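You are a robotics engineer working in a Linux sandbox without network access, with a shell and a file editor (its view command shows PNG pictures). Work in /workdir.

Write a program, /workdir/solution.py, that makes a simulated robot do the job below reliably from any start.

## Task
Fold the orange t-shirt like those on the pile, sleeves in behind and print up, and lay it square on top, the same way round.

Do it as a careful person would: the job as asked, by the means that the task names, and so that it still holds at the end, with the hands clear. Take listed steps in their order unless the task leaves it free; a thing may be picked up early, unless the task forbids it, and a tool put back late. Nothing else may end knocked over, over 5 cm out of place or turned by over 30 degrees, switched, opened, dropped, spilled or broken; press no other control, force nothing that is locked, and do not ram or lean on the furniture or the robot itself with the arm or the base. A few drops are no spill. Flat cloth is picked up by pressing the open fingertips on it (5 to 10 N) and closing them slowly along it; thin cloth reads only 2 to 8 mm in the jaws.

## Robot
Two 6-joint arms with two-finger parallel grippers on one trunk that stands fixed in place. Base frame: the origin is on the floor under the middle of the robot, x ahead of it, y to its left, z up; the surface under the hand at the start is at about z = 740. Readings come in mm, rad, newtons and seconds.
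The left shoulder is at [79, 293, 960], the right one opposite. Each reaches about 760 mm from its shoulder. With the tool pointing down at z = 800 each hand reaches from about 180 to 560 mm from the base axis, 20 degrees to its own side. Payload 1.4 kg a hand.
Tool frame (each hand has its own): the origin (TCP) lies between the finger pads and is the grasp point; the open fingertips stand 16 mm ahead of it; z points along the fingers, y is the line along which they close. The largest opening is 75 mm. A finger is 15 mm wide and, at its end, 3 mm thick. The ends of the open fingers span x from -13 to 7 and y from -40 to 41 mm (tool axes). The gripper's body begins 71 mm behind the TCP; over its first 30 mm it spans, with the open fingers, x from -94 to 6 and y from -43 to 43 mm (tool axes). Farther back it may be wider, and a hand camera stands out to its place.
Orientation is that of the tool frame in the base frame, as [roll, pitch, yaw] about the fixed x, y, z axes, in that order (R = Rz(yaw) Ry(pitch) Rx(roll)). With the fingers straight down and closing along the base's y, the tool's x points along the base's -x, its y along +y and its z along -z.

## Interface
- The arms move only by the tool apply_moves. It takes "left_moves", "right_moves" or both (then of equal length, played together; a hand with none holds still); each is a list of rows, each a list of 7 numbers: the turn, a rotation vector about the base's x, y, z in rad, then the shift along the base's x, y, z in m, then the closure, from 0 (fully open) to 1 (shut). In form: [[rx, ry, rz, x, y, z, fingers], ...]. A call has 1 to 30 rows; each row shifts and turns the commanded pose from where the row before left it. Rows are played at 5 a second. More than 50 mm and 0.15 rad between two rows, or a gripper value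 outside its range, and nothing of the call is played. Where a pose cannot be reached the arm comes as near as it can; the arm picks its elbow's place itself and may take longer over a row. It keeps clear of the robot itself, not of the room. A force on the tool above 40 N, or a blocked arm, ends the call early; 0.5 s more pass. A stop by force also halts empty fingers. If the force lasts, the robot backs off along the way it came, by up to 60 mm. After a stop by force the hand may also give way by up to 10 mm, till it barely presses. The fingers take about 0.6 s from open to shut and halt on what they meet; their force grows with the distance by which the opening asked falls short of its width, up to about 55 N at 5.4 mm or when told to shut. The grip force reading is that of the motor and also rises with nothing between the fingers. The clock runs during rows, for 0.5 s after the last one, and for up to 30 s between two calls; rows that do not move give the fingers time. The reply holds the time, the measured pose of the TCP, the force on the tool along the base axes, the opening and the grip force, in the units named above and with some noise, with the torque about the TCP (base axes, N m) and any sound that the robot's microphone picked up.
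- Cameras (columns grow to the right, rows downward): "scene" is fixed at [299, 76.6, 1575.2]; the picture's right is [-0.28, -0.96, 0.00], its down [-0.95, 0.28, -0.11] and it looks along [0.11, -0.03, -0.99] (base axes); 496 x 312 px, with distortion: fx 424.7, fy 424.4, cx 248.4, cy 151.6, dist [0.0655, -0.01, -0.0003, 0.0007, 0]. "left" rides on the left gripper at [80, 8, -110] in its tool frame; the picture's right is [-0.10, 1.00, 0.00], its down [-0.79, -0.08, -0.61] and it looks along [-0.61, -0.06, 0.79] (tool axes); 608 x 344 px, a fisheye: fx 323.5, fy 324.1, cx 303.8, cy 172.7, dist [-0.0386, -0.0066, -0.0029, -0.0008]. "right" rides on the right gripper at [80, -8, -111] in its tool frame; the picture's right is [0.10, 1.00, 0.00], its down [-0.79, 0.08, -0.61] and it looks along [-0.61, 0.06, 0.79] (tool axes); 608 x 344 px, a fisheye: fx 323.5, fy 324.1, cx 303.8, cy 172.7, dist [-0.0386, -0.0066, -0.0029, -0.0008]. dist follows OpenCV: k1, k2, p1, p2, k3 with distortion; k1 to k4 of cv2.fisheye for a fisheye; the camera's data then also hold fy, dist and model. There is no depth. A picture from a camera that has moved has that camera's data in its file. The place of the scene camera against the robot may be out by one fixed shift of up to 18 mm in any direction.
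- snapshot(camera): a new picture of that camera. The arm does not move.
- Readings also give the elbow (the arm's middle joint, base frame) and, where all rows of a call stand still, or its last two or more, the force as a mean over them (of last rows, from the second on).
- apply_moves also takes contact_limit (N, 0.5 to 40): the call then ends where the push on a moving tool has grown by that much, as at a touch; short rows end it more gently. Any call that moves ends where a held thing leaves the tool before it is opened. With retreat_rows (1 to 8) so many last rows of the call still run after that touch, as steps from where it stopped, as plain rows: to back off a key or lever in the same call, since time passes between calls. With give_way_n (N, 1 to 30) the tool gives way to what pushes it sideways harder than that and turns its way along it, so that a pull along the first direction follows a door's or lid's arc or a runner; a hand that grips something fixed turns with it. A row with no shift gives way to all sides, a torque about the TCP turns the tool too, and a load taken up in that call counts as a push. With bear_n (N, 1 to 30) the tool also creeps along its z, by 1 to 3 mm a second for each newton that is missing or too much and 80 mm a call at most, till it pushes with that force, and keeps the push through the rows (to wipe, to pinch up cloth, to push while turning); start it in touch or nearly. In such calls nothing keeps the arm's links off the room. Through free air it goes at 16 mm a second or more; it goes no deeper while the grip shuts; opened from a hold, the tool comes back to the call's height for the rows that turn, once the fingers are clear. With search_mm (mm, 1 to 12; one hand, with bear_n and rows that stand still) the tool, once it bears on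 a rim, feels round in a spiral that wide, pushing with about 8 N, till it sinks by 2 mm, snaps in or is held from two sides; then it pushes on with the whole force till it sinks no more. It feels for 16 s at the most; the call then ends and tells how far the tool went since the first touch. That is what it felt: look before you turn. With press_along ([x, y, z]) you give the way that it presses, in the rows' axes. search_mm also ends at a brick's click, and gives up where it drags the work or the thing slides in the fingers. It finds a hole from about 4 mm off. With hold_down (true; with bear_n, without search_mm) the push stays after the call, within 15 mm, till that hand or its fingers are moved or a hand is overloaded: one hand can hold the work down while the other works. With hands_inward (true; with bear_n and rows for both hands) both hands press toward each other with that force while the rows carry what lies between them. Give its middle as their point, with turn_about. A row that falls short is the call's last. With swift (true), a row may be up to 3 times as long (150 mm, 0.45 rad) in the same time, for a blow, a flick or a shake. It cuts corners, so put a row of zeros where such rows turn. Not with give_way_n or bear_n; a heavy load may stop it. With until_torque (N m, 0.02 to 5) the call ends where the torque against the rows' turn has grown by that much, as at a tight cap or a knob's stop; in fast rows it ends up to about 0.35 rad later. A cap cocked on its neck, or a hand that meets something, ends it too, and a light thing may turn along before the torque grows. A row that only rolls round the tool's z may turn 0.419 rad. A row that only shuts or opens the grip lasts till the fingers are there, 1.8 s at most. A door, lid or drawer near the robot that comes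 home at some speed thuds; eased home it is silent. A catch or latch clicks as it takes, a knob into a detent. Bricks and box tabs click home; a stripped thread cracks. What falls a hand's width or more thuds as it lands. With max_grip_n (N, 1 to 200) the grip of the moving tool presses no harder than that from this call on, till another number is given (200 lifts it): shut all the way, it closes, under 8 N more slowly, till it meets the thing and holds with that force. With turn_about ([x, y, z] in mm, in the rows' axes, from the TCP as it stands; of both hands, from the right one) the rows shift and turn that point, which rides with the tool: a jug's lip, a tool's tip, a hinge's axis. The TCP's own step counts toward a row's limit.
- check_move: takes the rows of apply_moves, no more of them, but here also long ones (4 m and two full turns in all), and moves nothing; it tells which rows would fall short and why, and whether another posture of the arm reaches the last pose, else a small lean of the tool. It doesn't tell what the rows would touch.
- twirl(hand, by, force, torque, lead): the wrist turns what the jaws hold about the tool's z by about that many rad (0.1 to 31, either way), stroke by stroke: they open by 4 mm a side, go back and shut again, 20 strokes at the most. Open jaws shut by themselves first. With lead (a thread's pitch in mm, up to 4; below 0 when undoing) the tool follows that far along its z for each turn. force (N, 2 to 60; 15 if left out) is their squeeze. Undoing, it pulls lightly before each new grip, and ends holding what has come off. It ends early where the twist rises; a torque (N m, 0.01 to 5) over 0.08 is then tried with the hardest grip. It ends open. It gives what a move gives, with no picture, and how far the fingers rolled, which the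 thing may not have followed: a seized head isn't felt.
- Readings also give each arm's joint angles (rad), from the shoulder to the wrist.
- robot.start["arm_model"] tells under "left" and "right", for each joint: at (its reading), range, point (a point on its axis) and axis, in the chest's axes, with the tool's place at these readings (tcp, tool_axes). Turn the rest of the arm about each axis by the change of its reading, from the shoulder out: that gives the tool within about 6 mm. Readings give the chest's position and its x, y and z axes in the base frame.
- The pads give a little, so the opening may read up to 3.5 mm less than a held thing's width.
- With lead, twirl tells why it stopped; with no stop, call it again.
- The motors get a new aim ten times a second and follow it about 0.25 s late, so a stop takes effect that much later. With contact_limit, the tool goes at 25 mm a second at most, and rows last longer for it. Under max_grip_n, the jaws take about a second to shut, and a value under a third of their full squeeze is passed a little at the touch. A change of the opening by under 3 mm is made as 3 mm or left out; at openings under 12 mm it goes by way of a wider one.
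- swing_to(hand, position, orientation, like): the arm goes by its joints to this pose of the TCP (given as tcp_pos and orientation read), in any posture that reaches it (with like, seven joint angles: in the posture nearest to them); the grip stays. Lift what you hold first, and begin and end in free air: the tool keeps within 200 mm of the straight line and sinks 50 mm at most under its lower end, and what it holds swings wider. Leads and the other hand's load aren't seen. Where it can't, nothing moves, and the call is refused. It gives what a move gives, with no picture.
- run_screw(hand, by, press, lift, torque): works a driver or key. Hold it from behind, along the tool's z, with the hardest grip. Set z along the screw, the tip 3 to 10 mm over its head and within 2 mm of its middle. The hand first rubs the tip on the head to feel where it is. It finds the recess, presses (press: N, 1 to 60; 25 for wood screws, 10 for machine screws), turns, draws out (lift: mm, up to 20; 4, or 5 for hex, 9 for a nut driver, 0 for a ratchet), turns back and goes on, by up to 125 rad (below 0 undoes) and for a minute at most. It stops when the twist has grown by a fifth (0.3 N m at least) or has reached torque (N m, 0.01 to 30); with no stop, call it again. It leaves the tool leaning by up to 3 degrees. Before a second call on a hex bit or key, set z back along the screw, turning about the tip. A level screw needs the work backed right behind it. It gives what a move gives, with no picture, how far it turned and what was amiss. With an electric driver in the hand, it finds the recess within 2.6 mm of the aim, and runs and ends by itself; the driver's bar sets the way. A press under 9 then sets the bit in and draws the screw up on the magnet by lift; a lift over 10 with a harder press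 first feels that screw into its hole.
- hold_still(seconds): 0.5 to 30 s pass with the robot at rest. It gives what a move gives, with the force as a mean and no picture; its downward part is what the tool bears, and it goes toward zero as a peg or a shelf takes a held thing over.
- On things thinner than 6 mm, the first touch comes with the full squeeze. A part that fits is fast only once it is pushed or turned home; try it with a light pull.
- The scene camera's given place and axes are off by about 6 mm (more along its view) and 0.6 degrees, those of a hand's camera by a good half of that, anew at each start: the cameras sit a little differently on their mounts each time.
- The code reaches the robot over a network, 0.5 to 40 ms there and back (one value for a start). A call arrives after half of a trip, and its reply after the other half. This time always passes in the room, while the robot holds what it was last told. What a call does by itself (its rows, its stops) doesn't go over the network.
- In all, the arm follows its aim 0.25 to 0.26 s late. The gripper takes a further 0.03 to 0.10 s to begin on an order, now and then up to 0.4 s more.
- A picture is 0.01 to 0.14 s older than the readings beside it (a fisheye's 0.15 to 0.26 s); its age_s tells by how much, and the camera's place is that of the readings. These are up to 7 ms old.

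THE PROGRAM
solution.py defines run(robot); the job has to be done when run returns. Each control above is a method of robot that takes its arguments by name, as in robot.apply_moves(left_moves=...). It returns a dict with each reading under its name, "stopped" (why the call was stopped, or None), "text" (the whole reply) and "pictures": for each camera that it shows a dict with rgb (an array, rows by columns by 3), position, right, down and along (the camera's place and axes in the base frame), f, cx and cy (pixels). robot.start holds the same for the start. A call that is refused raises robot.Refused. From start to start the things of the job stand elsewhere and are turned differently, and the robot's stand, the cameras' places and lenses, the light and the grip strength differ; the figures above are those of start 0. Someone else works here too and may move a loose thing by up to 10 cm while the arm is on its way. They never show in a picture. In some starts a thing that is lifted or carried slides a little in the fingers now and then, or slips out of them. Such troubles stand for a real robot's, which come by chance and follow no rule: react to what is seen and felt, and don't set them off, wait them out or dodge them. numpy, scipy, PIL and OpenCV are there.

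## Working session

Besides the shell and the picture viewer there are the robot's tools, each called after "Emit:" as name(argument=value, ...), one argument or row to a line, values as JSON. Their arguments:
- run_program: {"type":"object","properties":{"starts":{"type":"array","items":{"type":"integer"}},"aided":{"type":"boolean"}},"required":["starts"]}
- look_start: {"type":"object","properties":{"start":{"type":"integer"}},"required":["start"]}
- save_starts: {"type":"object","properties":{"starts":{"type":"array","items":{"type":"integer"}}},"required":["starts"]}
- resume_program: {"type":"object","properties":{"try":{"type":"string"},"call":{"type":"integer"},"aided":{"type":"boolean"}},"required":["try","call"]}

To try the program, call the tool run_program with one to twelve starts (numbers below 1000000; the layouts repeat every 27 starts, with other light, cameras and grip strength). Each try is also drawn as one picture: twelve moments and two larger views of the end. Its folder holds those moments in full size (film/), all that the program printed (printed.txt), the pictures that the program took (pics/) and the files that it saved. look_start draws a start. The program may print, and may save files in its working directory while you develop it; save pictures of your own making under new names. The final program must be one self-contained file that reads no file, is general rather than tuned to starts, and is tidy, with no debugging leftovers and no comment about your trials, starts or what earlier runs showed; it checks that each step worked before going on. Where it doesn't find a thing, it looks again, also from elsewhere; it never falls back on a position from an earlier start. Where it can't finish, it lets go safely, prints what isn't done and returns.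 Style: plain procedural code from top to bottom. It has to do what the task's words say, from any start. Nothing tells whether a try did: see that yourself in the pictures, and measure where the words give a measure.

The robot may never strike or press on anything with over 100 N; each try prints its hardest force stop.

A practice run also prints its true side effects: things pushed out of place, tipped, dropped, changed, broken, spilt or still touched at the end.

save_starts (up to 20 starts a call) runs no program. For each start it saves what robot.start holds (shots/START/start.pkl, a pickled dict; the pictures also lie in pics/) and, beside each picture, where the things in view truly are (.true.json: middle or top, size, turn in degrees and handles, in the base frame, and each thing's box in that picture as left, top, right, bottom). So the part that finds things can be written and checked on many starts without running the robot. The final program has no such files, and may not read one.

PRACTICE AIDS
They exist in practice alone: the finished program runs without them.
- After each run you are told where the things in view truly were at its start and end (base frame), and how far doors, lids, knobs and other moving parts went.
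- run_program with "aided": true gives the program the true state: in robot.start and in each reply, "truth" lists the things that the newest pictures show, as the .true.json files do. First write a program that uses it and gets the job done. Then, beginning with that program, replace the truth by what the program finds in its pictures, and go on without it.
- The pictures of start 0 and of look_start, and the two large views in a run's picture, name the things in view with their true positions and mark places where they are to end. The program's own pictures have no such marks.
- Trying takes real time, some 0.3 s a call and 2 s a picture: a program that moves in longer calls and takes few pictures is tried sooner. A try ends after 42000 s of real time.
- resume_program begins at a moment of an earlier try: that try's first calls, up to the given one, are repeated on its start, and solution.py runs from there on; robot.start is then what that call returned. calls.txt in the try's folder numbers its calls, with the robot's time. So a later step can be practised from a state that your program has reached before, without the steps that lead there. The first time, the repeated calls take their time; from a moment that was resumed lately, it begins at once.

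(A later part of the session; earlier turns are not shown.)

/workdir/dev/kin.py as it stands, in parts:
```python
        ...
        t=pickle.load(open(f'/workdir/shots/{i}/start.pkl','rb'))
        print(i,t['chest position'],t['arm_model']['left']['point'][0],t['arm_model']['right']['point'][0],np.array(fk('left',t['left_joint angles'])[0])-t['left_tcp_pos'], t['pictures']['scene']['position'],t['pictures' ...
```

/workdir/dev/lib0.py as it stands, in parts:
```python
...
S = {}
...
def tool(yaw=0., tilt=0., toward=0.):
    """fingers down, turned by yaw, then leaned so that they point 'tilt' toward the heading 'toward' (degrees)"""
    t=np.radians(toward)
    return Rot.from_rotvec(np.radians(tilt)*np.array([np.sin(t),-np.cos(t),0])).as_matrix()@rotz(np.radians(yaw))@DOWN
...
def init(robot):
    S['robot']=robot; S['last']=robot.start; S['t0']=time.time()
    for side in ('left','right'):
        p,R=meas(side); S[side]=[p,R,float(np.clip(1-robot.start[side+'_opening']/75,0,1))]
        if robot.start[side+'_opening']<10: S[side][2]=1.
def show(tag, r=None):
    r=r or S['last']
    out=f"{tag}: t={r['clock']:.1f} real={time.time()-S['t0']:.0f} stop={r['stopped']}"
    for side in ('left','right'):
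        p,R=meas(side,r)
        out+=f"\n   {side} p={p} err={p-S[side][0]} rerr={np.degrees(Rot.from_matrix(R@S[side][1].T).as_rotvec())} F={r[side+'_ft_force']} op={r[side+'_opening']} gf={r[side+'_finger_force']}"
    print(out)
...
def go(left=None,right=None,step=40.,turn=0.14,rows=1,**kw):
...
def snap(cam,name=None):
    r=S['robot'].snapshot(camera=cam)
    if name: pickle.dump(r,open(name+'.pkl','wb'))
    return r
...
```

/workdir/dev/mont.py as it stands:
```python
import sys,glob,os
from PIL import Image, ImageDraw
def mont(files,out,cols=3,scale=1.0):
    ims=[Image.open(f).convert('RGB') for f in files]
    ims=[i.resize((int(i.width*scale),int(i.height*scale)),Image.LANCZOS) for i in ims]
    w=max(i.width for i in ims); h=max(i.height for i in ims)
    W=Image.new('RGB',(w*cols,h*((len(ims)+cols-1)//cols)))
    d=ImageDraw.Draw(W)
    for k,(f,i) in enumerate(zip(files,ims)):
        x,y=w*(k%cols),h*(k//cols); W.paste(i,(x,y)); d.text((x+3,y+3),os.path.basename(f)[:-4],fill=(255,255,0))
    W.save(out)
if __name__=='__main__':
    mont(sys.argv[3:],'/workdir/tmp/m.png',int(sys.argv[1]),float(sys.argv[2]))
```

View /workdir/tmp/m.png

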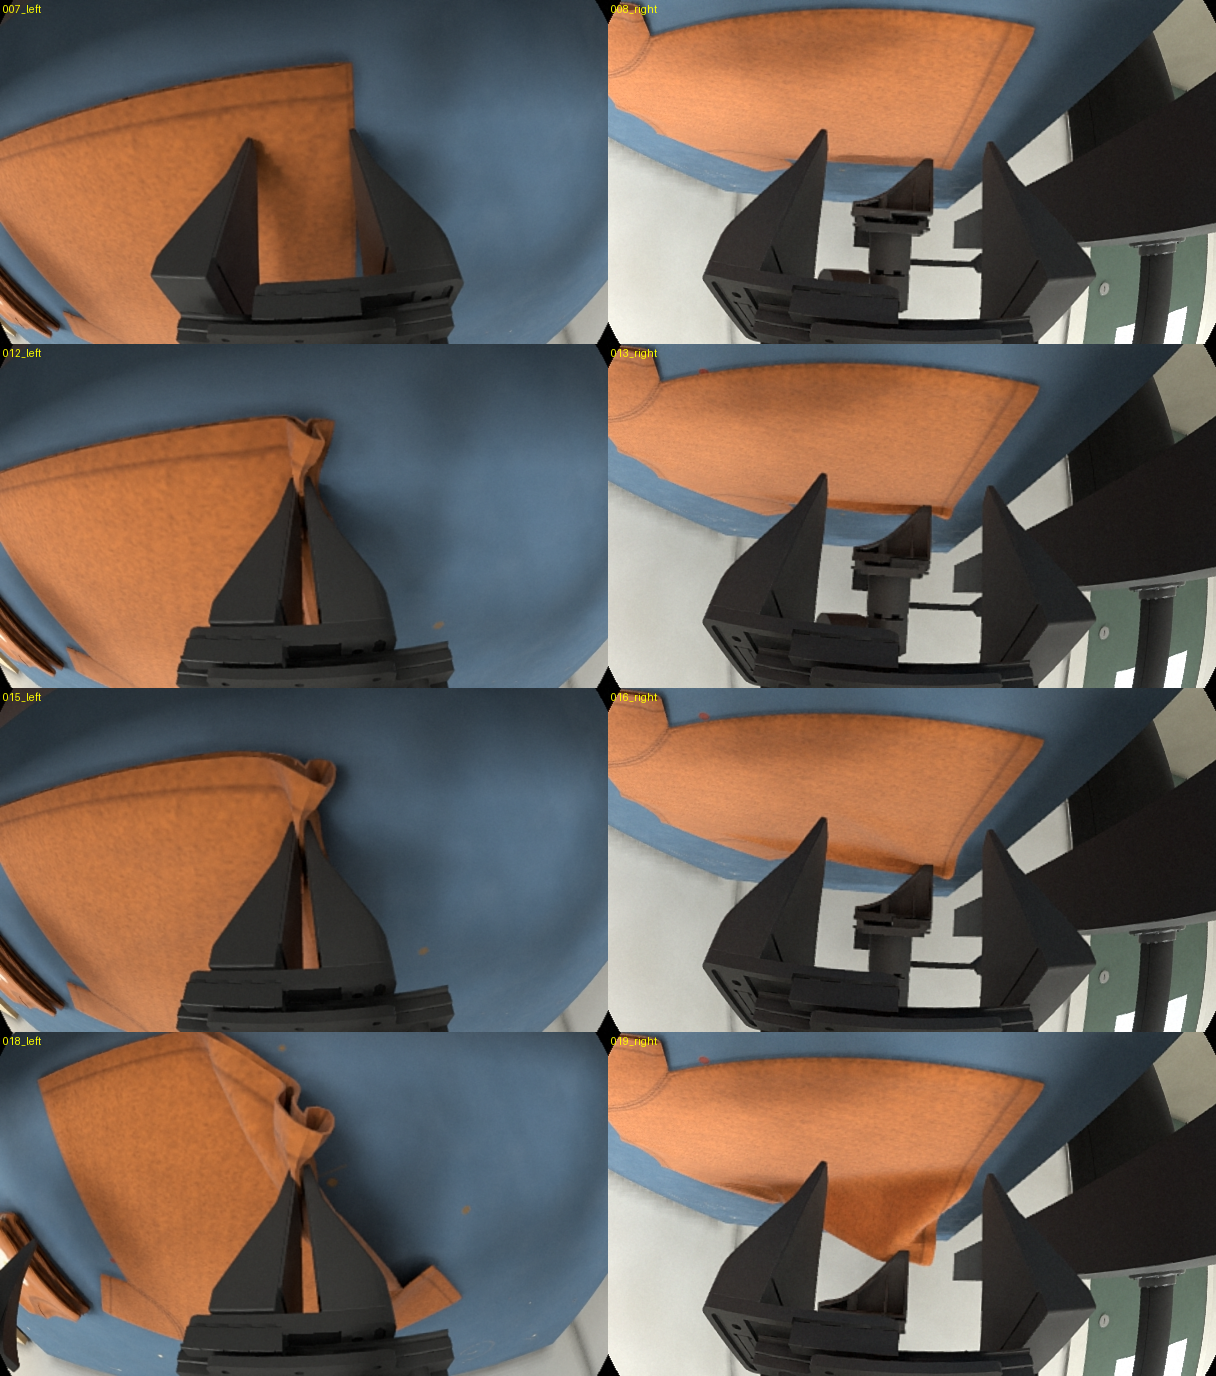

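```bash
cd /workdir; which gcc g++ cc clang; python3 -c "import numba" ; pip list 2>/dev/null | head -30; cat > dev/cam.py <<'EOF'
import numpy as np, cv2, json, pickle
from PIL import Image
def load(path):
    d=json.load(open(path[:-4]+'.json')); d={k:(np.array(v) if isinstance(v,list) else v) for k,v in d.items()}
    d['rgb']=np.array(Image.open(path).convert('RGB')); return d
def project(c,P):
    A=np.array([c['right'],c['down'],c['along']]); Q=(P-c['position'])@A.T
    k=c['dist']
    if c['model']=='fisheye':
        r=np.hypot(Q[...,0],Q[...,1])+1e-9; t=np.arctan2(r,Q[...,2]); t2=t*t
        s=t*(1+t2*(k[0]+t2*(k[1]+t2*(k[2]+t2*k[3]))))/r; s=np.where(t<1.3,s,1e3)
        x,y=Q[...,0]*s,Q[...,1]*s
    else:
        a,b=Q[...,0]/Q[...,2],Q[...,1]/Q[...,2]; r=a*a+b*b; s=1+r*(k[0]+r*(k[1]+r*k[4]))
        x=a*s+2*k[2]*a*b+k[3]*(r+2*a*a); y=b*s+k[2]*(r+2*b*b)+2*k[3]*a*b
        x=np.where(r<1.5,x,1e3)
    return np.stack([c['f']*x+c['cx'],c['fy']*y+c['cy']],-1)
def rect(c,z=742,xr=(100,800),yr=(-650,450),res=1.):
    X,Y=np.meshgrid(np.arange(xr[1],xr[0],-res),np.arange(yr[1],yr[0],-res),indexing='ij')
    uv=project(c,np.stack([X,Y,np.full_like(X,z)],-1)).astype(np.float32)
    return cv2.remap(c['rgb'],uv[...,0],uv[...,1],cv2.INTER_LINEAR)
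def grid(im,xr,yr,res,step=100):
    im=im.copy()
    for x in range(int(np.ceil(xr[0]/step))*step,int(xr[1]),step):
        r=int((xr[1]-x)/res); im[r,::3]=255; cv2.putText(im,str(x),(0,r-2),0,.35,(255,255,0))
    for y in range(int(np.ceil(yr[0]/step))*step,int(yr[1]),step):
        r=min(int((yr[1]-y)/res),im.shape[1]-1); im[::3,r]=255; cv2.putText(im,str(y),(r+2,10),0,.35,(255,255,0))
    return im
EOF
cd dev; python3 -c "
from cam import *
xr=(100,800);yr=(-650,450)
ims=[]
for p,z in [('../shots/2/pics/000_scene.png',742),('../shots/7/pics/000_right.png',782),('../shots/9/pics/000_scene.png',742),('../runs/003_start1/pics/022_left.png',742)]:
    ims.append(grid(rect(load(p),z,xr,yr,1.3),xr,yr,1.3))
Image.fromarray(np.vstack([np.hstack(ims[:2]),np.hstack(ims[2:])])).save('../tmp/m.png')
"
```

```text
which: no gcc in (/usr/local/sbin:/usr/local/bin:/usr/sbin:/usr/bin:/sbin:/bin)
which: no g++ in (/usr/local/sbin:/usr/local/bin:/usr/sbin:/usr/bin:/sbin:/bin)
which: no cc in (/usr/local/sbin:/usr/local/bin:/usr/sbin:/usr/bin:/sbin:/bin)
which: no clang in (/usr/local/sbin:/usr/local/bin:/usr/sbin:/usr/bin:/sbin:/bin)
Traceback (most recent call last):
  File "<string>", line 1, in <module>
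    import numba
ModuleNotFoundError: No module named 'numba'
```

View /workdir/tmp/m.png

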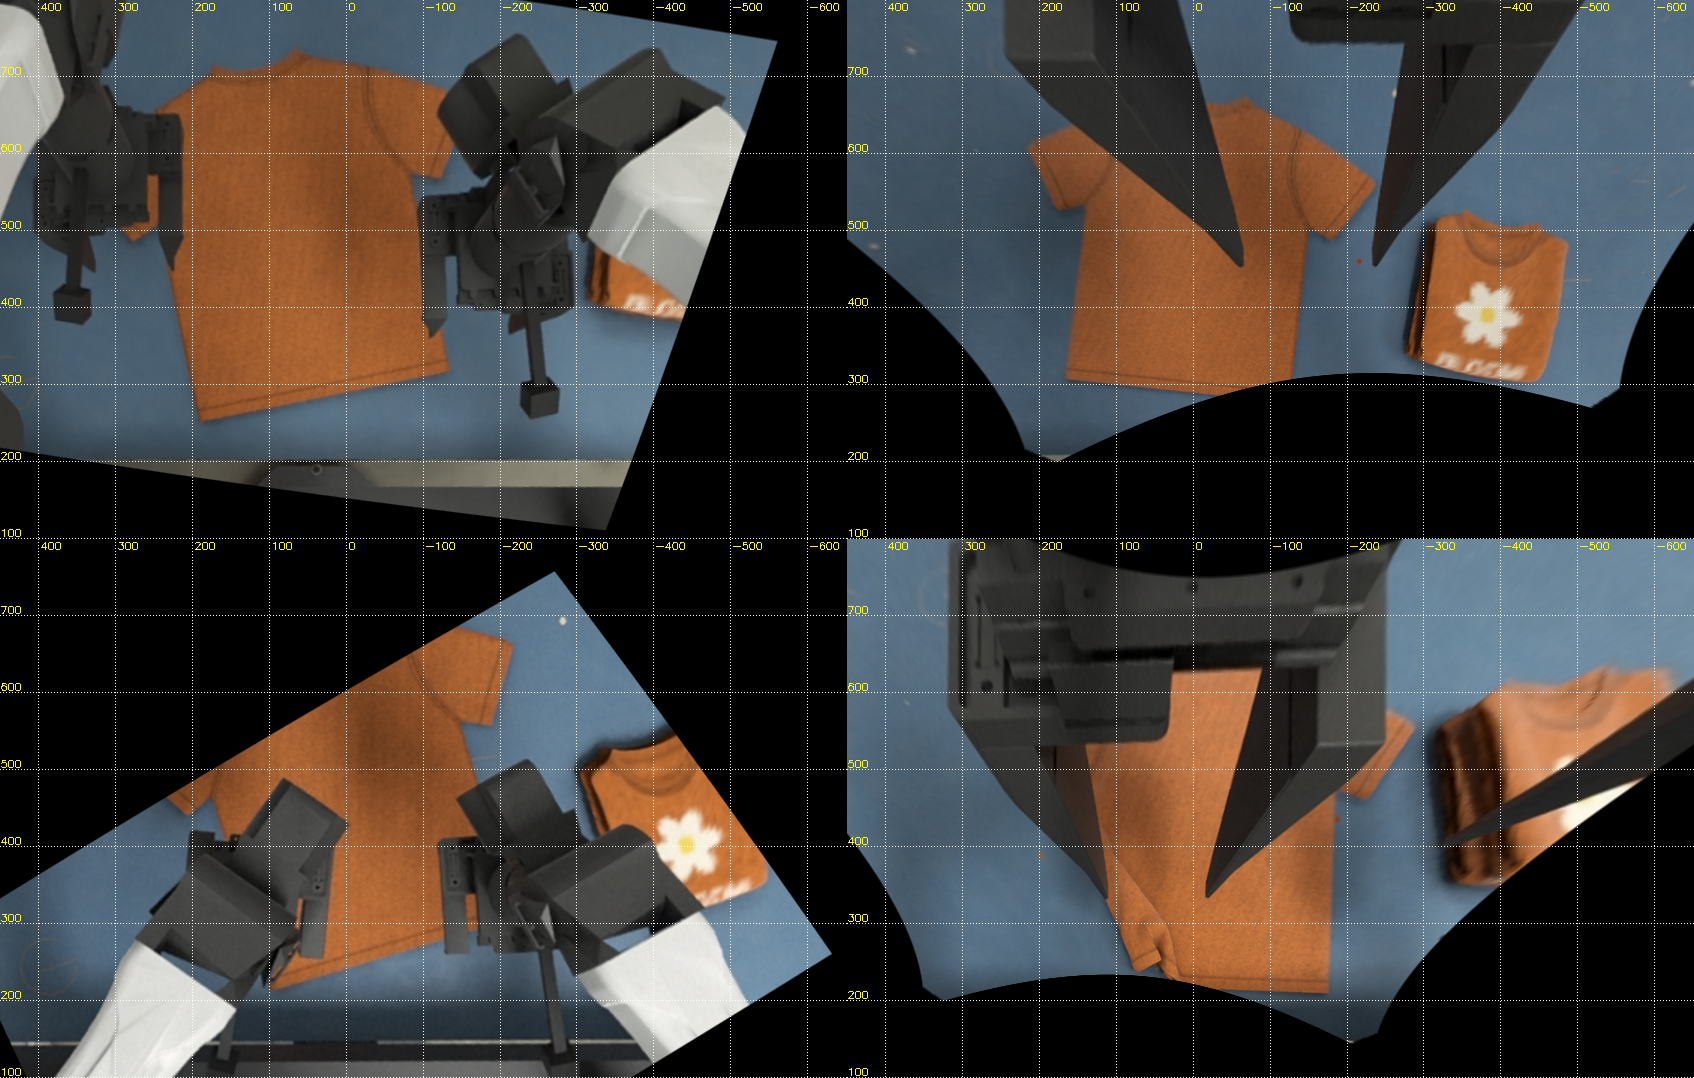

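```bash
cd /workdir/dev; cat > e2.py <<'EOF'
def chk(side,p,R):
    row=[*Rot.from_matrix(R@S[side][1].T).as_rotvec(),*((np.array(p)-S[side][0])/1000),0.]
    return S['robot'].check_move(**{side+'_moves':[[float(x) for x in row]]})
def run(robot):
    init(robot)
    T=robot.start.get('truth'); print(T)
    r=go(left=([250,480,950],tool(45),0),right=([250,-480,950],tool(-45),0)); show('park')
    snap('scene','s0')
    r=go(right=([330,-400,1000],tool(0),0)); show('pile'); snap('right')
    r=go(right=([300,-400,880],tool(0),0)); show('pile'); snap('right')
    r=go(right=([650,-330,810],tool(-100,0),0)); show('pile'); snap('right')
    r=go(right=([420,-150,790],tool(-90,0),0)); show('pile'); snap('right')
    r=go(right=([380,-50,1000],tool(0,0),0)); show('pile'); snap('right')
    r=go(right=([380,-50,1000],tool(0,20,180),1)); show('pile'); snap('right')
    r=go(right=([350,-300,950],tool(0,0),0),left=([250,480,950],tool(45),0))
    t=time.time()
    for yaw in (0,45,90,-45,-90):
        for y in (0,-150,-300,-450):
            for z in (760,820,950):
                o=chk('right',[150,y,z],tool(yaw)); print(yaw,y,z,o['text'].replace('\n',' | ')[:330])
    print(time.time()-t, o.keys())
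EOF
cat lib0.py e2.py > ../solution.py
```

```text
(no output)
```

Emit:
run_program(
  starts=[5,8,13],
  aided=true,
)

```text
start 5: the program ran to its end; ended at 18 s after 75 calls; force stops 0; side effects: none; picture: runs/004_start5/film.png
truly, at the start (base frame, mm): orange t-shirt middle [528.0, -52.0, 742.0], its own corners (two of the hem, then the upper outer ends) [[305.0, -229.0, 742.0], [289.0, 104.0, 742.0], [631.0, 206.0, 743.0], [655.0, -298.0, 743.0]], the middle of its top edge [731.0, -42.0, 742.0], 100% lying open
truly, at the end (base frame, mm): orange t-shirt middle [528.0, -52.0, 742.0], its own corners (two of the hem, then the upper outer ends) [[305.0, -229.0, 742.0], [289.0, 104.0, 742.0], [631.0, 206.0, 743.0], [655.0, -298.0, 743.0]], the middle of its top edge [731.0, -42.0, 742.0], 100% lying open; folded orange t-shirt middle [410.0, -559.0, 771.0], turned -75.0 degrees; folded orange t-shirt middle [420.0, -547.0, 750.0], turned -78.0 degrees
 0.384 rad; no clear posture reaches the last pose from here)
-45 -450 820 right hand would fall short: row 1 (row 1: the arm would meet the robot's body; short by 106.0 mm and 0.297 rad; no clear posture reaches the last pose from here)
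-45 -450 950 every row is in reach
-90 0 760 right hand would fall short: row 1 (row 1: the arm would meet the robot's body; short by 213.0 mm and 0.82 rad; no clear posture reaches the last pose from here)
-90 0 820 right hand would fall short: row 1 (row 1: the arm would meet the robot's body; short by 143.0 mm and 0.593 rad; no clear posture reaches the last pose from here)
-90 0 950 right hand would fall short: row 1 (row 1: joint 4, 6 at its end (1 is at the shoulder); short by 98.0 mm and 0.419 rad; no clear posture reaches the last pose from here)
-90 -150 760 right hand would fall short: row 1 (row 1: the arm would meet the robot's body; short by 267.0 mm and 1.344 rad; no clear posture reaches the last pose from here)
-90 -150 820 right hand would fall short: row 1 (row 1: the arm would meet the robot's body; short by 230.0 mm and 1.274 rad; no clear posture reaches the last pose from here)
-90 -150 950 right hand would fall short: row 1 (row 1: joint 4 at its end (1 is at the shoulder); short by 84.0 mm and 0.524 rad; no clear posture reaches the last pose from here)
-90 -300 760 right hand would fall short: row 1 (row 1: the arm would meet the robot's body; short by 229.0 mm and 1.309 rad; no clear posture reaches the last pose from here)
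-90 -300 820 right hand would fall short: row 1 (row 1: the arm would meet the robot's body; short by 194.0 mm and 1.274 rad; no clear posture reaches the last pose from here)
-90 -300 950 right hand would fall short: row 1 (row 1: the arm would meet the robot's body; short by 65.0 mm and 0.524 rad; no clear posture reaches the last pose from here)
-90 -450 760 right hand would fall short: row 1 (row 1: the arm would meet the robot's body; short by 238.0 mm and 1.187 rad; no clear posture reaches the last pose from here; it does with the tool turned by [0.489, 0.192, -0.07] rad about the base axes)
-90 -450 820 right hand would fall short: row 1 (row 1: the arm would meet the robot's body; short by 205.0 mm and 1.134 rad; no clear posture reaches the last pose from here; it does with the tool turned by [0.244, 0.087, -0.035] rad about the base axes)
-90 -450 950 every row is in reach
12.33352017402649 dict_keys(['stopped', 'text', 'every row is in reach', 'truth', 'pictures'])

start 8: the program ran to its end; ended at 17 s after 75 calls; force stops 0; side effects: none; picture: runs/004_start8/film.png
truly, at the start (base frame, mm): orange t-shirt middle [449.0, 44.0, 742.0], its own corners (two of the hem, then the upper outer ends) [[194.0, -84.0, 742.0], [246.0, 245.0, 742.0], [602.0, 276.0, 743.0], [523.0, -223.0, 743.0]], the middle of its top edge [649.0, 13.0, 742.0], 100% lying open; folded orange t-shirt middle [354.0, -437.0, 771.0], turned -69.0 degrees
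truly, at the end (base frame, mm): orange t-shirt middle [449.0, 44.0, 742.0], its own corners (two of the hem, then the upper outer ends) [[194.0, -84.0, 742.0], [246.0, 245.0, 742.0], [602.0, 276.0, 743.0], [523.0, -223.0, 743.0]], the middle of its top edge [649.0, 13.0, 742.0], 100% lying open; folded orange t-shirt middle [354.0, -437.0, 771.0], turned -69.0 degrees; folded orange t-shirt middle [362.0, -428.0, 750.0], turned -72.0 degrees
0.384 rad; no clear posture reaches the last pose from here)
-45 -450 820 right hand would fall short: row 1 (row 1: the arm would meet the robot's body; short by 107.0 mm and 0.297 rad; no clear posture reaches the last pose from here)
-45 -450 950 every row is in reach
-90 0 760 right hand would fall short: row 1 (row 1: the arm would meet the robot's body; short by 215.0 mm and 0.82 rad; no clear posture reaches the last pose from here)
-90 0 820 right hand would fall short: row 1 (row 1: the arm would meet the robot's body; short by 144.0 mm and 0.593 rad; no clear posture reaches the last pose from here)
-90 0 950 right hand would fall short: row 1 (row 1: joint 4, 6 at its end (1 is at the shoulder); short by 98.0 mm and 0.419 rad; no clear posture reaches the last pose from here)
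-90 -150 760 right hand would fall short: row 1 (row 1: the arm would meet the robot's body; short by 265.0 mm and 1.326 rad; no clear posture reaches the last pose from here)
-90 -150 820 right hand would fall short: row 1 (row 1: the arm would meet the robot's body; short by 229.0 mm and 1.274 rad; no clear posture reaches the last pose from here)
-90 -150 950 right hand would fall short: row 1 (row 1: joint 4 at its end (1 is at the shoulder); short by 81.0 mm and 0.506 rad; no clear posture reaches the last pose from here)
-90 -300 760 right hand would fall short: row 1 (row 1: the arm would meet the robot's body; short by 229.0 mm and 1.309 rad; no clear posture reaches the last pose from here)
-90 -300 820 right hand would fall short: row 1 (row 1: the arm would meet the robot's body; short by 194.0 mm and 1.274 rad; no clear posture reaches the last pose from here)
-90 -300 950 right hand would fall short: row 1 (row 1: the arm would meet the robot's body; short by 65.0 mm and 0.524 rad; no clear posture reaches the last pose from here)
-90 -450 760 right hand would fall short: row 1 (row 1: the arm would meet the robot's body; short by 239.0 mm and 1.187 rad; no clear posture reaches the last pose from here; it does with the tool turned by [0.489, 0.192, -0.07] rad about the base axes)
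-90 -450 820 right hand would fall short: row 1 (row 1: the arm would meet the robot's body; short by 207.0 mm and 1.152 rad; no clear posture reaches the last pose from here; it does with the tool turned by [0.244, -0.087, 0.035] rad about the base axes)
-90 -450 950 every row is in reach
12.670912027359009 dict_keys(['stopped', 'text', 'every row is in reach', 'truth', 'pictures'])

start 13: the program ran to its end; ended at 17 s after 75 calls; force stops 0; side effects: none; picture: runs/004_start13/film.png
truly, at the start (base frame, mm): orange t-shirt middle [438.0, -129.0, 742.0], its own corners (two of the hem, then the upper outer ends) [[251.0, -344.0, 742.0], [175.0, -19.0, 742.0], [492.0, 143.0, 743.0], [607.0, -348.0, 743.0]], the middle of its top edge [635.0, -82.0, 742.0], 100% lying open; folded orange t-shirt middle [382.0, -509.0, 771.0], turned -82.0 degrees; folded orange t-shirt middle [394.0, -499.0, 750.0], turned -85.0 degrees
truly, at the end (base frame, mm): orange t-shirt middle [438.0, -129.0, 742.0], its own corners (two of the hem, then the upper outer ends) [[251.0, -344.0, 742.0], [175.0, -19.0, 742.0], [492.0, 143.0, 743.0], [607.0, -348.0, 743.0]], the middle of its top edge [635.0, -82.0, 742.0], 100% lying open; folded orange t-shirt middle [382.0, -509.0, 771.0], turned -82.0 degrees; folded orange t-shirt middle [394.0, -499.0, 750.0], turned -85.0 degrees
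 0.384 rad; no clear posture reaches the last pose from here)
-45 -450 820 right hand would fall short: row 1 (row 1: the arm would meet the robot's body; short by 107.0 mm and 0.297 rad; no clear posture reaches the last pose from here)
-45 -450 950 every row is in reach
-90 0 760 right hand would fall short: row 1 (row 1: the arm would meet the robot's body; short by 213.0 mm and 0.82 rad; no clear posture reaches the last pose from here)
-90 0 820 right hand would fall short: row 1 (row 1: the arm would meet the robot's body; short by 143.0 mm and 0.593 rad; no clear posture reaches the last pose from here)
-90 0 950 right hand would fall short: row 1 (row 1: joint 4, 6 at its end (1 is at the shoulder); short by 98.0 mm and 0.419 rad; no clear posture reaches the last pose from here)
-90 -150 760 right hand would fall short: row 1 (row 1: the arm would meet the robot's body; short by 267.0 mm and 1.344 rad; no clear posture reaches the last pose from here)
-90 -150 820 right hand would fall short: row 1 (row 1: the arm would meet the robot's body; short by 232.0 mm and 1.292 rad; no clear posture reaches the last pose from here)
-90 -150 950 right hand would fall short: row 1 (row 1: joint 4 at its end (1 is at the shoulder); short by 83.0 mm and 0.524 rad; no clear posture reaches the last pose from here)
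-90 -300 760 right hand would fall short: row 1 (row 1: the arm would meet the robot's body; short by 229.0 mm and 1.309 rad; no clear posture reaches the last pose from here)
-90 -300 820 right hand would fall short: row 1 (row 1: the arm would meet the robot's body; short by 195.0 mm and 1.274 rad; no clear posture reaches the last pose from here)
-90 -300 950 right hand would fall short: row 1 (row 1: the arm would meet the robot's body; short by 65.0 mm and 0.524 rad; no clear posture reaches the last pose from here)
-90 -450 760 right hand would fall short: row 1 (row 1: the arm would meet the robot's body; short by 239.0 mm and 1.187 rad; no clear posture reaches the last pose from here; it does with the tool turned by [0.489, 0.192, -0.07] rad about the base axes)
-90 -450 820 right hand would fall short: row 1 (row 1: the arm would meet the robot's body; short by 206.0 mm and 1.152 rad; no clear posture reaches the last pose from here; it does with the tool turned by [0.244, 0.087, -0.035] rad about the base axes)
-90 -450 950 every row is in reach
11.85606598854065 dict_keys(['stopped', 'text', 'every row is in reach', 'truth', 'pictures'])
```

```bash
cd /workdir/runs; ls; grep -a "real=" 00*_start5/printed.txt 00*_start8/printed.txt | cut -c1-150
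```

```text
002_start1
003_start1
004_start13
004_start5
004_start8
004_start5/printed.txt:park: t=2.6 real=3 stop=None
004_start5/printed.txt:pile: t=4.3 real=5 stop=None
004_start5/printed.txt:pile: t=5.7 real=8 stop=None
004_start5/printed.txt:pile: t=8.6 real=12 stop=None
004_start5/printed.txt:pile: t=10.8 real=17 stop=None
004_start5/printed.txt:pile: t=13.8 real=21 stop=None
004_start5/printed.txt:pile: t=15.1 real=23 stop=None
004_start8/printed.txt:park: t=2.7 real=3 stop=None
004_start8/printed.txt:pile: t=4.5 real=5 stop=None
004_start8/printed.txt:pile: t=5.8 real=9 stop=None
004_start8/printed.txt:pile: t=8.5 real=13 stop=None
004_start8/printed.txt:pile: t=10.7 real=17 stop=None
004_start8/printed.txt:pile: t=13.6 real=21 stop=None
004_start8/printed.txt:pile: t=14.4 real=23 stop=None
```

```bash
cd /workdir/runs/004_start8; grep -a "^-\?[0-9]* -\?[0-9]* [0-9]* " printed.txt | sed -e 's/right hand would fall short: row 1 (row 1: //' -e 's/; no clear.*//' -e "s/the arm would meet the robot's //" | cut -c1-70 | head -48 | paste - - - | column -t -s$'\t' | cut -c1-200; cd pics; python3 /workdir/dev/mont.py 3 1 $(ls *png | grep -v ^000)
```

```text
bash: column: command not found
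```

View /workdir/tmp/m.png

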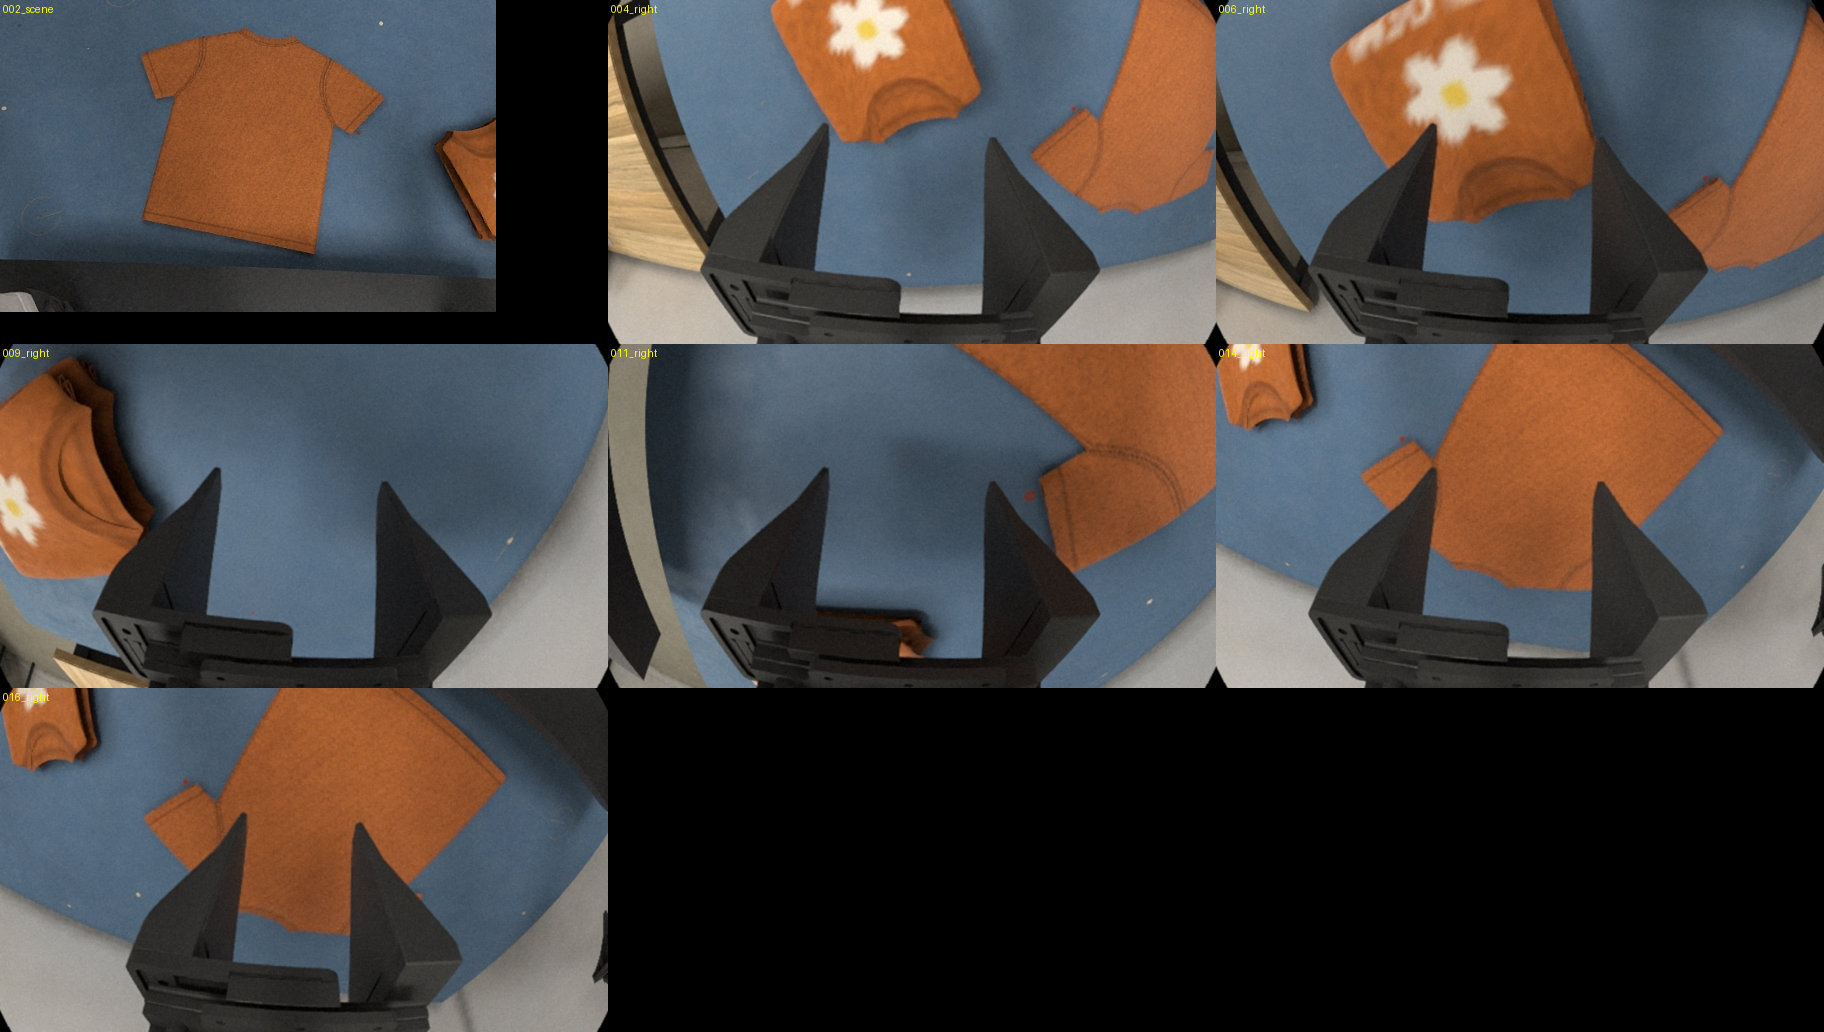

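```bash
cd /workdir/runs/004_start8; grep -a "^-\?[0-9]* -\?[0-9]* [0-9]* " printed.txt | sed -e 's/right hand would fall short: row 1 (row 1: //' -e 's/; no clear.*//' -e "s/the arm would meet the robot's //" -e 's/short by//' -e 's/(1 is at the shoulder)//'| cut -c1-60 | head -48 | paste - - - ; cd /workdir/dev; python3 -c "
from cam import *
from scipy.optimize import least_squares
outs=[]
for st,own,neck in [(8,[[194,-84],[246,245],[602,276],[523,-223]],[649,13]),(5,[[305,-229],[289,104],[631,206],[655,-298]],[731,-42]),(13,[[251,-344],[175,-19],[492,143],[607,-348]],[635,-82])]:
    c=load(f'../runs/004_start{st}/pics/002_scene.png')
    own=np.array(own,float); o=own[:2].mean(0); v=own[1]-own[0]; v/=np.linalg.norm(v); u=np.array([v[1],-v[0]])
    print([(round((p-o)@u),round((p-o)@v)) for p in list(own)+[np.array(neck)]])
    A,B=np.meshgrid(np.arange(500,-50,-1.),np.arange(300,-300,-1.),indexing='ij')
    P=o+A[...,None]*u+B[...,None]*v
    uv=project(c,np.dstack([P,np.full_like(A,743)])).astype(np.float32)
    im=cv2.remap(c['rgb'],uv[...,0],uv[...,1],cv2.INTER_CUBIC)
    m=((im[...,0].astype(int)-im[...,2])>20).astype(np.uint8)
    cs=max(cv2.findContours(m,cv2.RETR_EXTERNAL,cv2.CHAIN_APPROX_NONE)[0],key=len)
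    ap=cv2.approxPolyDP(cs,2.5,True)[:,0]
    print([(int(500-b),int(300-a)) for a,b in ap])
    outs.append(grid(im,(-50,500),(-300,300),1,50))
Image.fromarray(np.hstack(outs)).save('../tmp/m.png')
"
```

```text
   left p=[249.3 479.5 949.8] err=[-0.7 -0.5 -0.2] rerr=[ 0.	   right p=[ 245.9 -478.1  950.2] err=[-4.1  1.9  0.2] rerr=	   left p=[249.2 479.9 949.9] err=[-0.8 -0.1 -0.1] rerr=[ 0.
   right p=[ 328.1 -400.6  997.6] err=[-1.9 -0.6 -2.4] rerr=	   left p=[249.3 479.9 949.9] err=[-0.7 -0.1 -0.1] rerr=[ 0.	   right p=[ 301.7 -400.6  882.1] err=[ 1.7 -0.6  2.1] rerr=
   left p=[249.4 480.  950. ] err=[-0.6  0.   0. ] rerr=[ 0.	   right p=[ 570.7 -349.2  830.3] err=[-79.3 -19.2  20.3] re	   left p=[249.3 480.3 950.2] err=[-0.7  0.3  0.2] rerr=[ 0.
   right p=[ 339.4 -166.9  801.9] err=[-80.6 -16.9  11.9] re	   left p=[249.5 480.3 950.3] err=[-0.5  0.3  0.3] rerr=[ 0.	   right p=[ 298.9  -67.7 1013.2] err=[-81.1 -17.7  13.2] re
   left p=[249.5 480.4 950.3] err=[-0.5  0.4  0.3] rerr=[ 0.	   right p=[ 298.8  -67.2 1013.2] err=[-81.2 -17.2  13.2] re	0 0 760 body;  337.0 mm and 0.0 rad
0 0 820 body;  308.0 mm and 0.0 rad	0 0 950 every row is in reach	0 -150 760 body;  251.0 mm and 0.0 rad
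0 -150 820 body;  220.0 mm and 0.0 rad	0 -150 950 every row is in reach	0 -300 760 body;  190.0 mm and 0.0 rad
0 -300 820 body;  139.0 mm and 0.0 rad	0 -300 950 body;  83.0 mm and 0.0 rad	0 -450 760 body;  174.0 mm and 0.0 rad
0 -450 820 body;  138.0 mm and 0.0 rad	0 -450 950 every row is in reach	45 0 760 body;  321.0 mm and 0.611 rad
45 0 820 body;  293.0 mm and 0.611 rad	45 0 950 every row is in reach	45 -150 760 body;  221.0 mm and 0.559 rad
45 -150 820 body;  189.0 mm and 0.506 rad	45 -150 950 body;  121.0 mm and 0.384 rad; another posture o	45 -300 760 body;  160.0 mm and 0.454 rad
45 -300 820 body;  145.0 mm and 0.471 rad	45 -300 950 body;  101.0 mm and 0.401 rad	45 -450 760 body;  182.0 mm and 0.454 rad
45 -450 820 body;  135.0 mm and 0.384 rad	45 -450 950 joint 6 at its end ;  85.0 mm and 0.279 rad	90 0 760 body;  272.0 mm and 1.047 rad
90 0 820 body;  239.0 mm and 0.977 rad	90 0 950 body;  7.0 mm and 0.035 rad	90 -150 760 body;  182.0 mm and 0.908 rad
90 -150 820 body;  119.0 mm and 0.663 rad	90 -150 950 every row is in reach	90 -300 760 body;  180.0 mm and 1.012 rad
90 -300 820 body;  156.0 mm and 1.03 rad	90 -300 950 body;  109.0 mm and 0.855 rad	90 -450 760 body;  182.0 mm and 0.908 rad
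[(0, -167), (0, 167), (347, 253), (347, -252), (434, 0)]
[(336, -259), (376, -195), (395, -158), (425, -79), (440, -59), (425, -22), (427, 23), (439, 48), (429, 58), (383, 166), (337, 242), (325, 249), (244, 198), (240, 193), (252, 164), (249, 158), (-2, 156), (-3, -169), (27, -172), (252, -171), (255, -175), (243, -207), (324, -259)]Traceback (most recent call last):
  File "<string>", line 17, in <module>
    outs.append(grid(im,(-50,500),(-300,300),1,50))
                ~~~~^^^^^^^^^^^^^^^^^^^^^^^^^^^^^^
  File "/workdir/dev/cam.py", line 25, in grid
    r=int((xr[1]-x)/res); im[r,::3]=255; cv2.putText(im,str(x),(0,r-2),0,.35,(255,255,0))
                          ~~^^^^^^^
IndexError: index 550 is out of bounds for axis 0 with size 550
```

View /workdir/tmp/m.png

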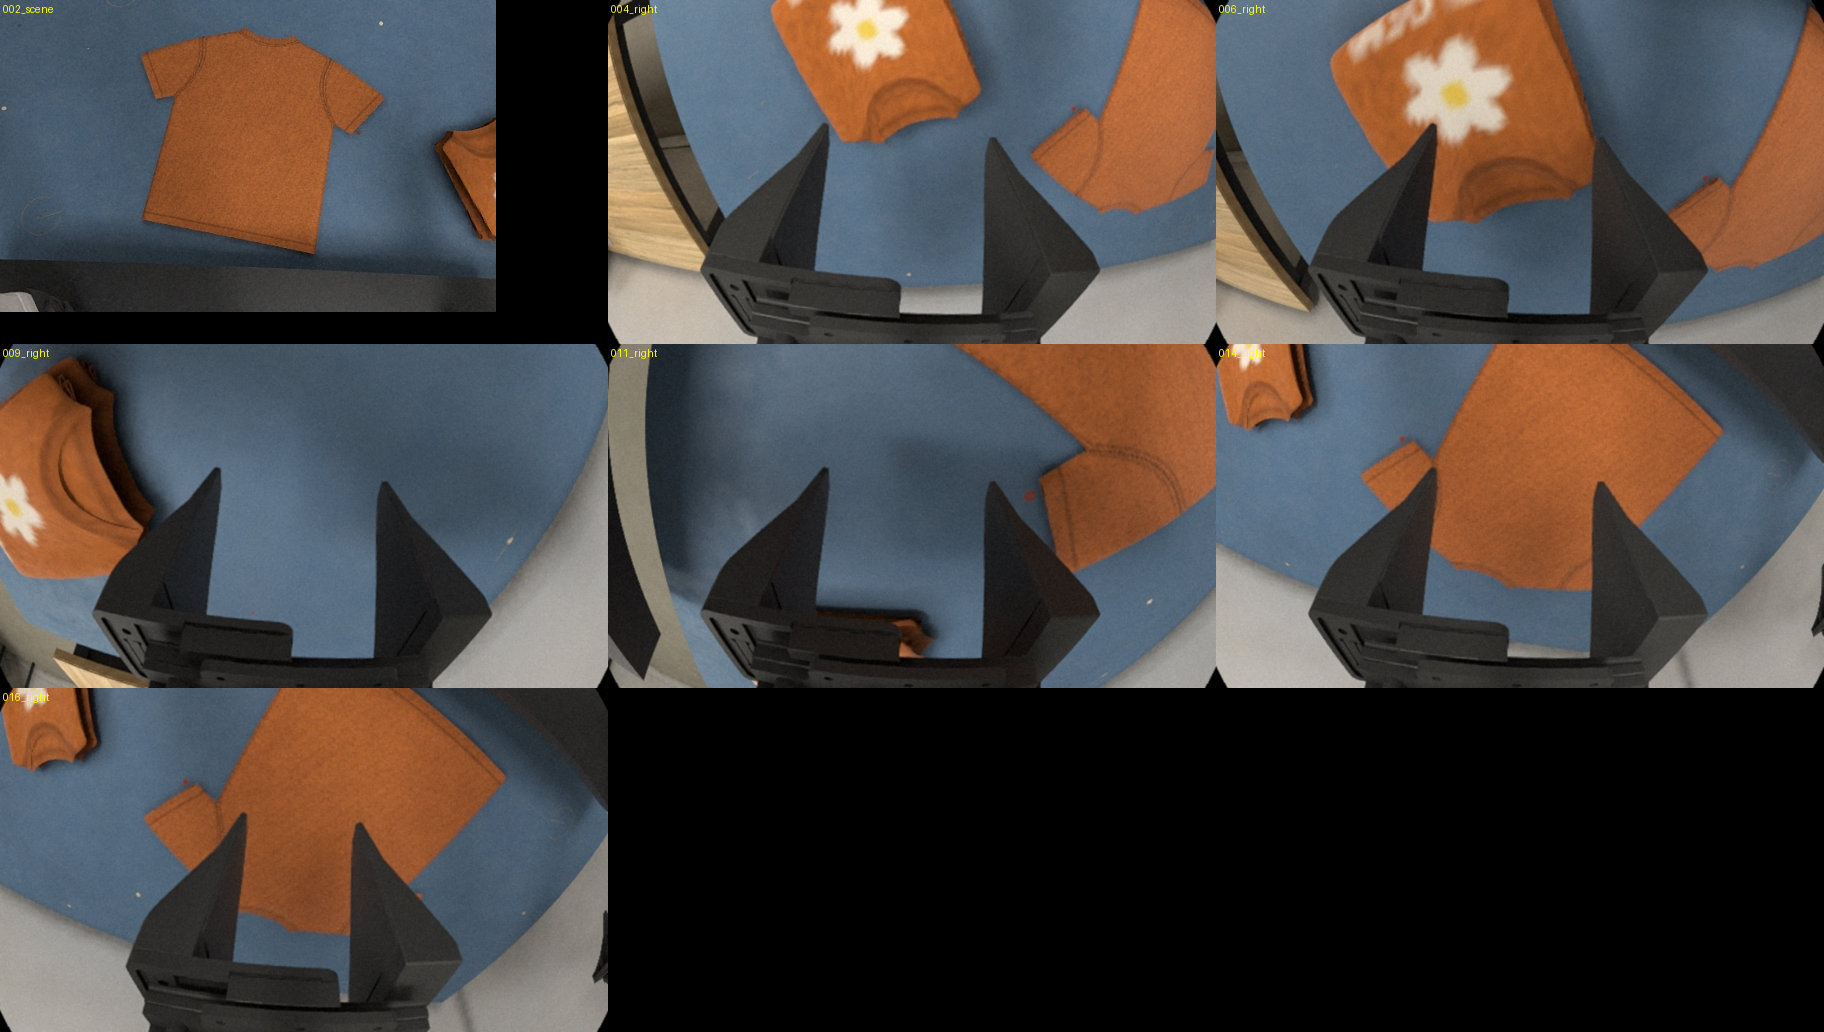

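```bash
cd /workdir/dev; sed -i 's/r=int((xr\[1\]-x)\/res); im/r=min(int((xr[1]-x)\/res),im.shape[0]-1); im/' cam.py; cat > e3.py <<'EOF'
import re
def rows_for(side,poses):
    p0,R0,g=S[side]; rows=[]
    for p,R in poses:
        p=np.array(p,float)
        rows.append([float(x) for x in [*Rot.from_matrix(R@R0.T).as_rotvec(),*((p-p0)/1000),g]]); p0,R0=p,R
    return rows
def run(robot):
    init(robot)
    r=go(left=([300,560,950],tool(45),0),right=([420,-200,850],tool(20),0)); show('park')
    rng=np.random.default_rng(int(robot.start['left_tcp_pos'][0]))
    out=[]
    for i in range(330):
        y=rng.uniform(-560,120); z=rng.choice([756,756,800,850,rng.uniform(756,960)])
        arm=np.degrees(np.arctan2(y+300,250))
        yaw=arm+rng.uniform(-100,100); tilt=rng.choice([0,rng.uniform(0,45)]); tow=rng.uniform(-180,180)
        R=tool(yaw,tilt,tow); x0=60+np.sqrt(max(400**2-(y+300)**2,280**2))+150*R[0,2]
        o=robot.check_move(right_moves=rows_for('right',[([x0,y,z],R),([80,y,z],R)]))
        out.append(('body',y,z,R,x0,o['text']))
    r=go(left=([400,200,850],tool(-20),0),right=([400,-200,850],tool(20),0)); show('mid')
    for i in range(120):
        x=rng.uniform(300,600); z=rng.choice([756,850,950]); yaw=rng.choice([0,45,90,110,-45,-70]); side=rng.choice([0,10,20,30]); out_=max(0,(x-480)/5)
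        if z>900: out_+=10
        def Rm(s): return Rot.from_rotvec([0,-np.radians(out_),0]).as_matrix()@tool(s*yaw,side,s*90)
        o=robot.check_move(right_moves=rows_for('right',[([x,-170,z],Rm(1)),([x,0,z],Rm(1))]),left_moves=rows_for('left',[([x,170,z],Rm(-1)),([x,0,z],Rm(-1))]))
        out.append(('hands',x,z,yaw,side,out_,o['text']))
    pickle.dump(out,open('map.pkl','wb'))
EOF
cat lib0.py e3.py > ../solution.py
```

```text
(no output)
```

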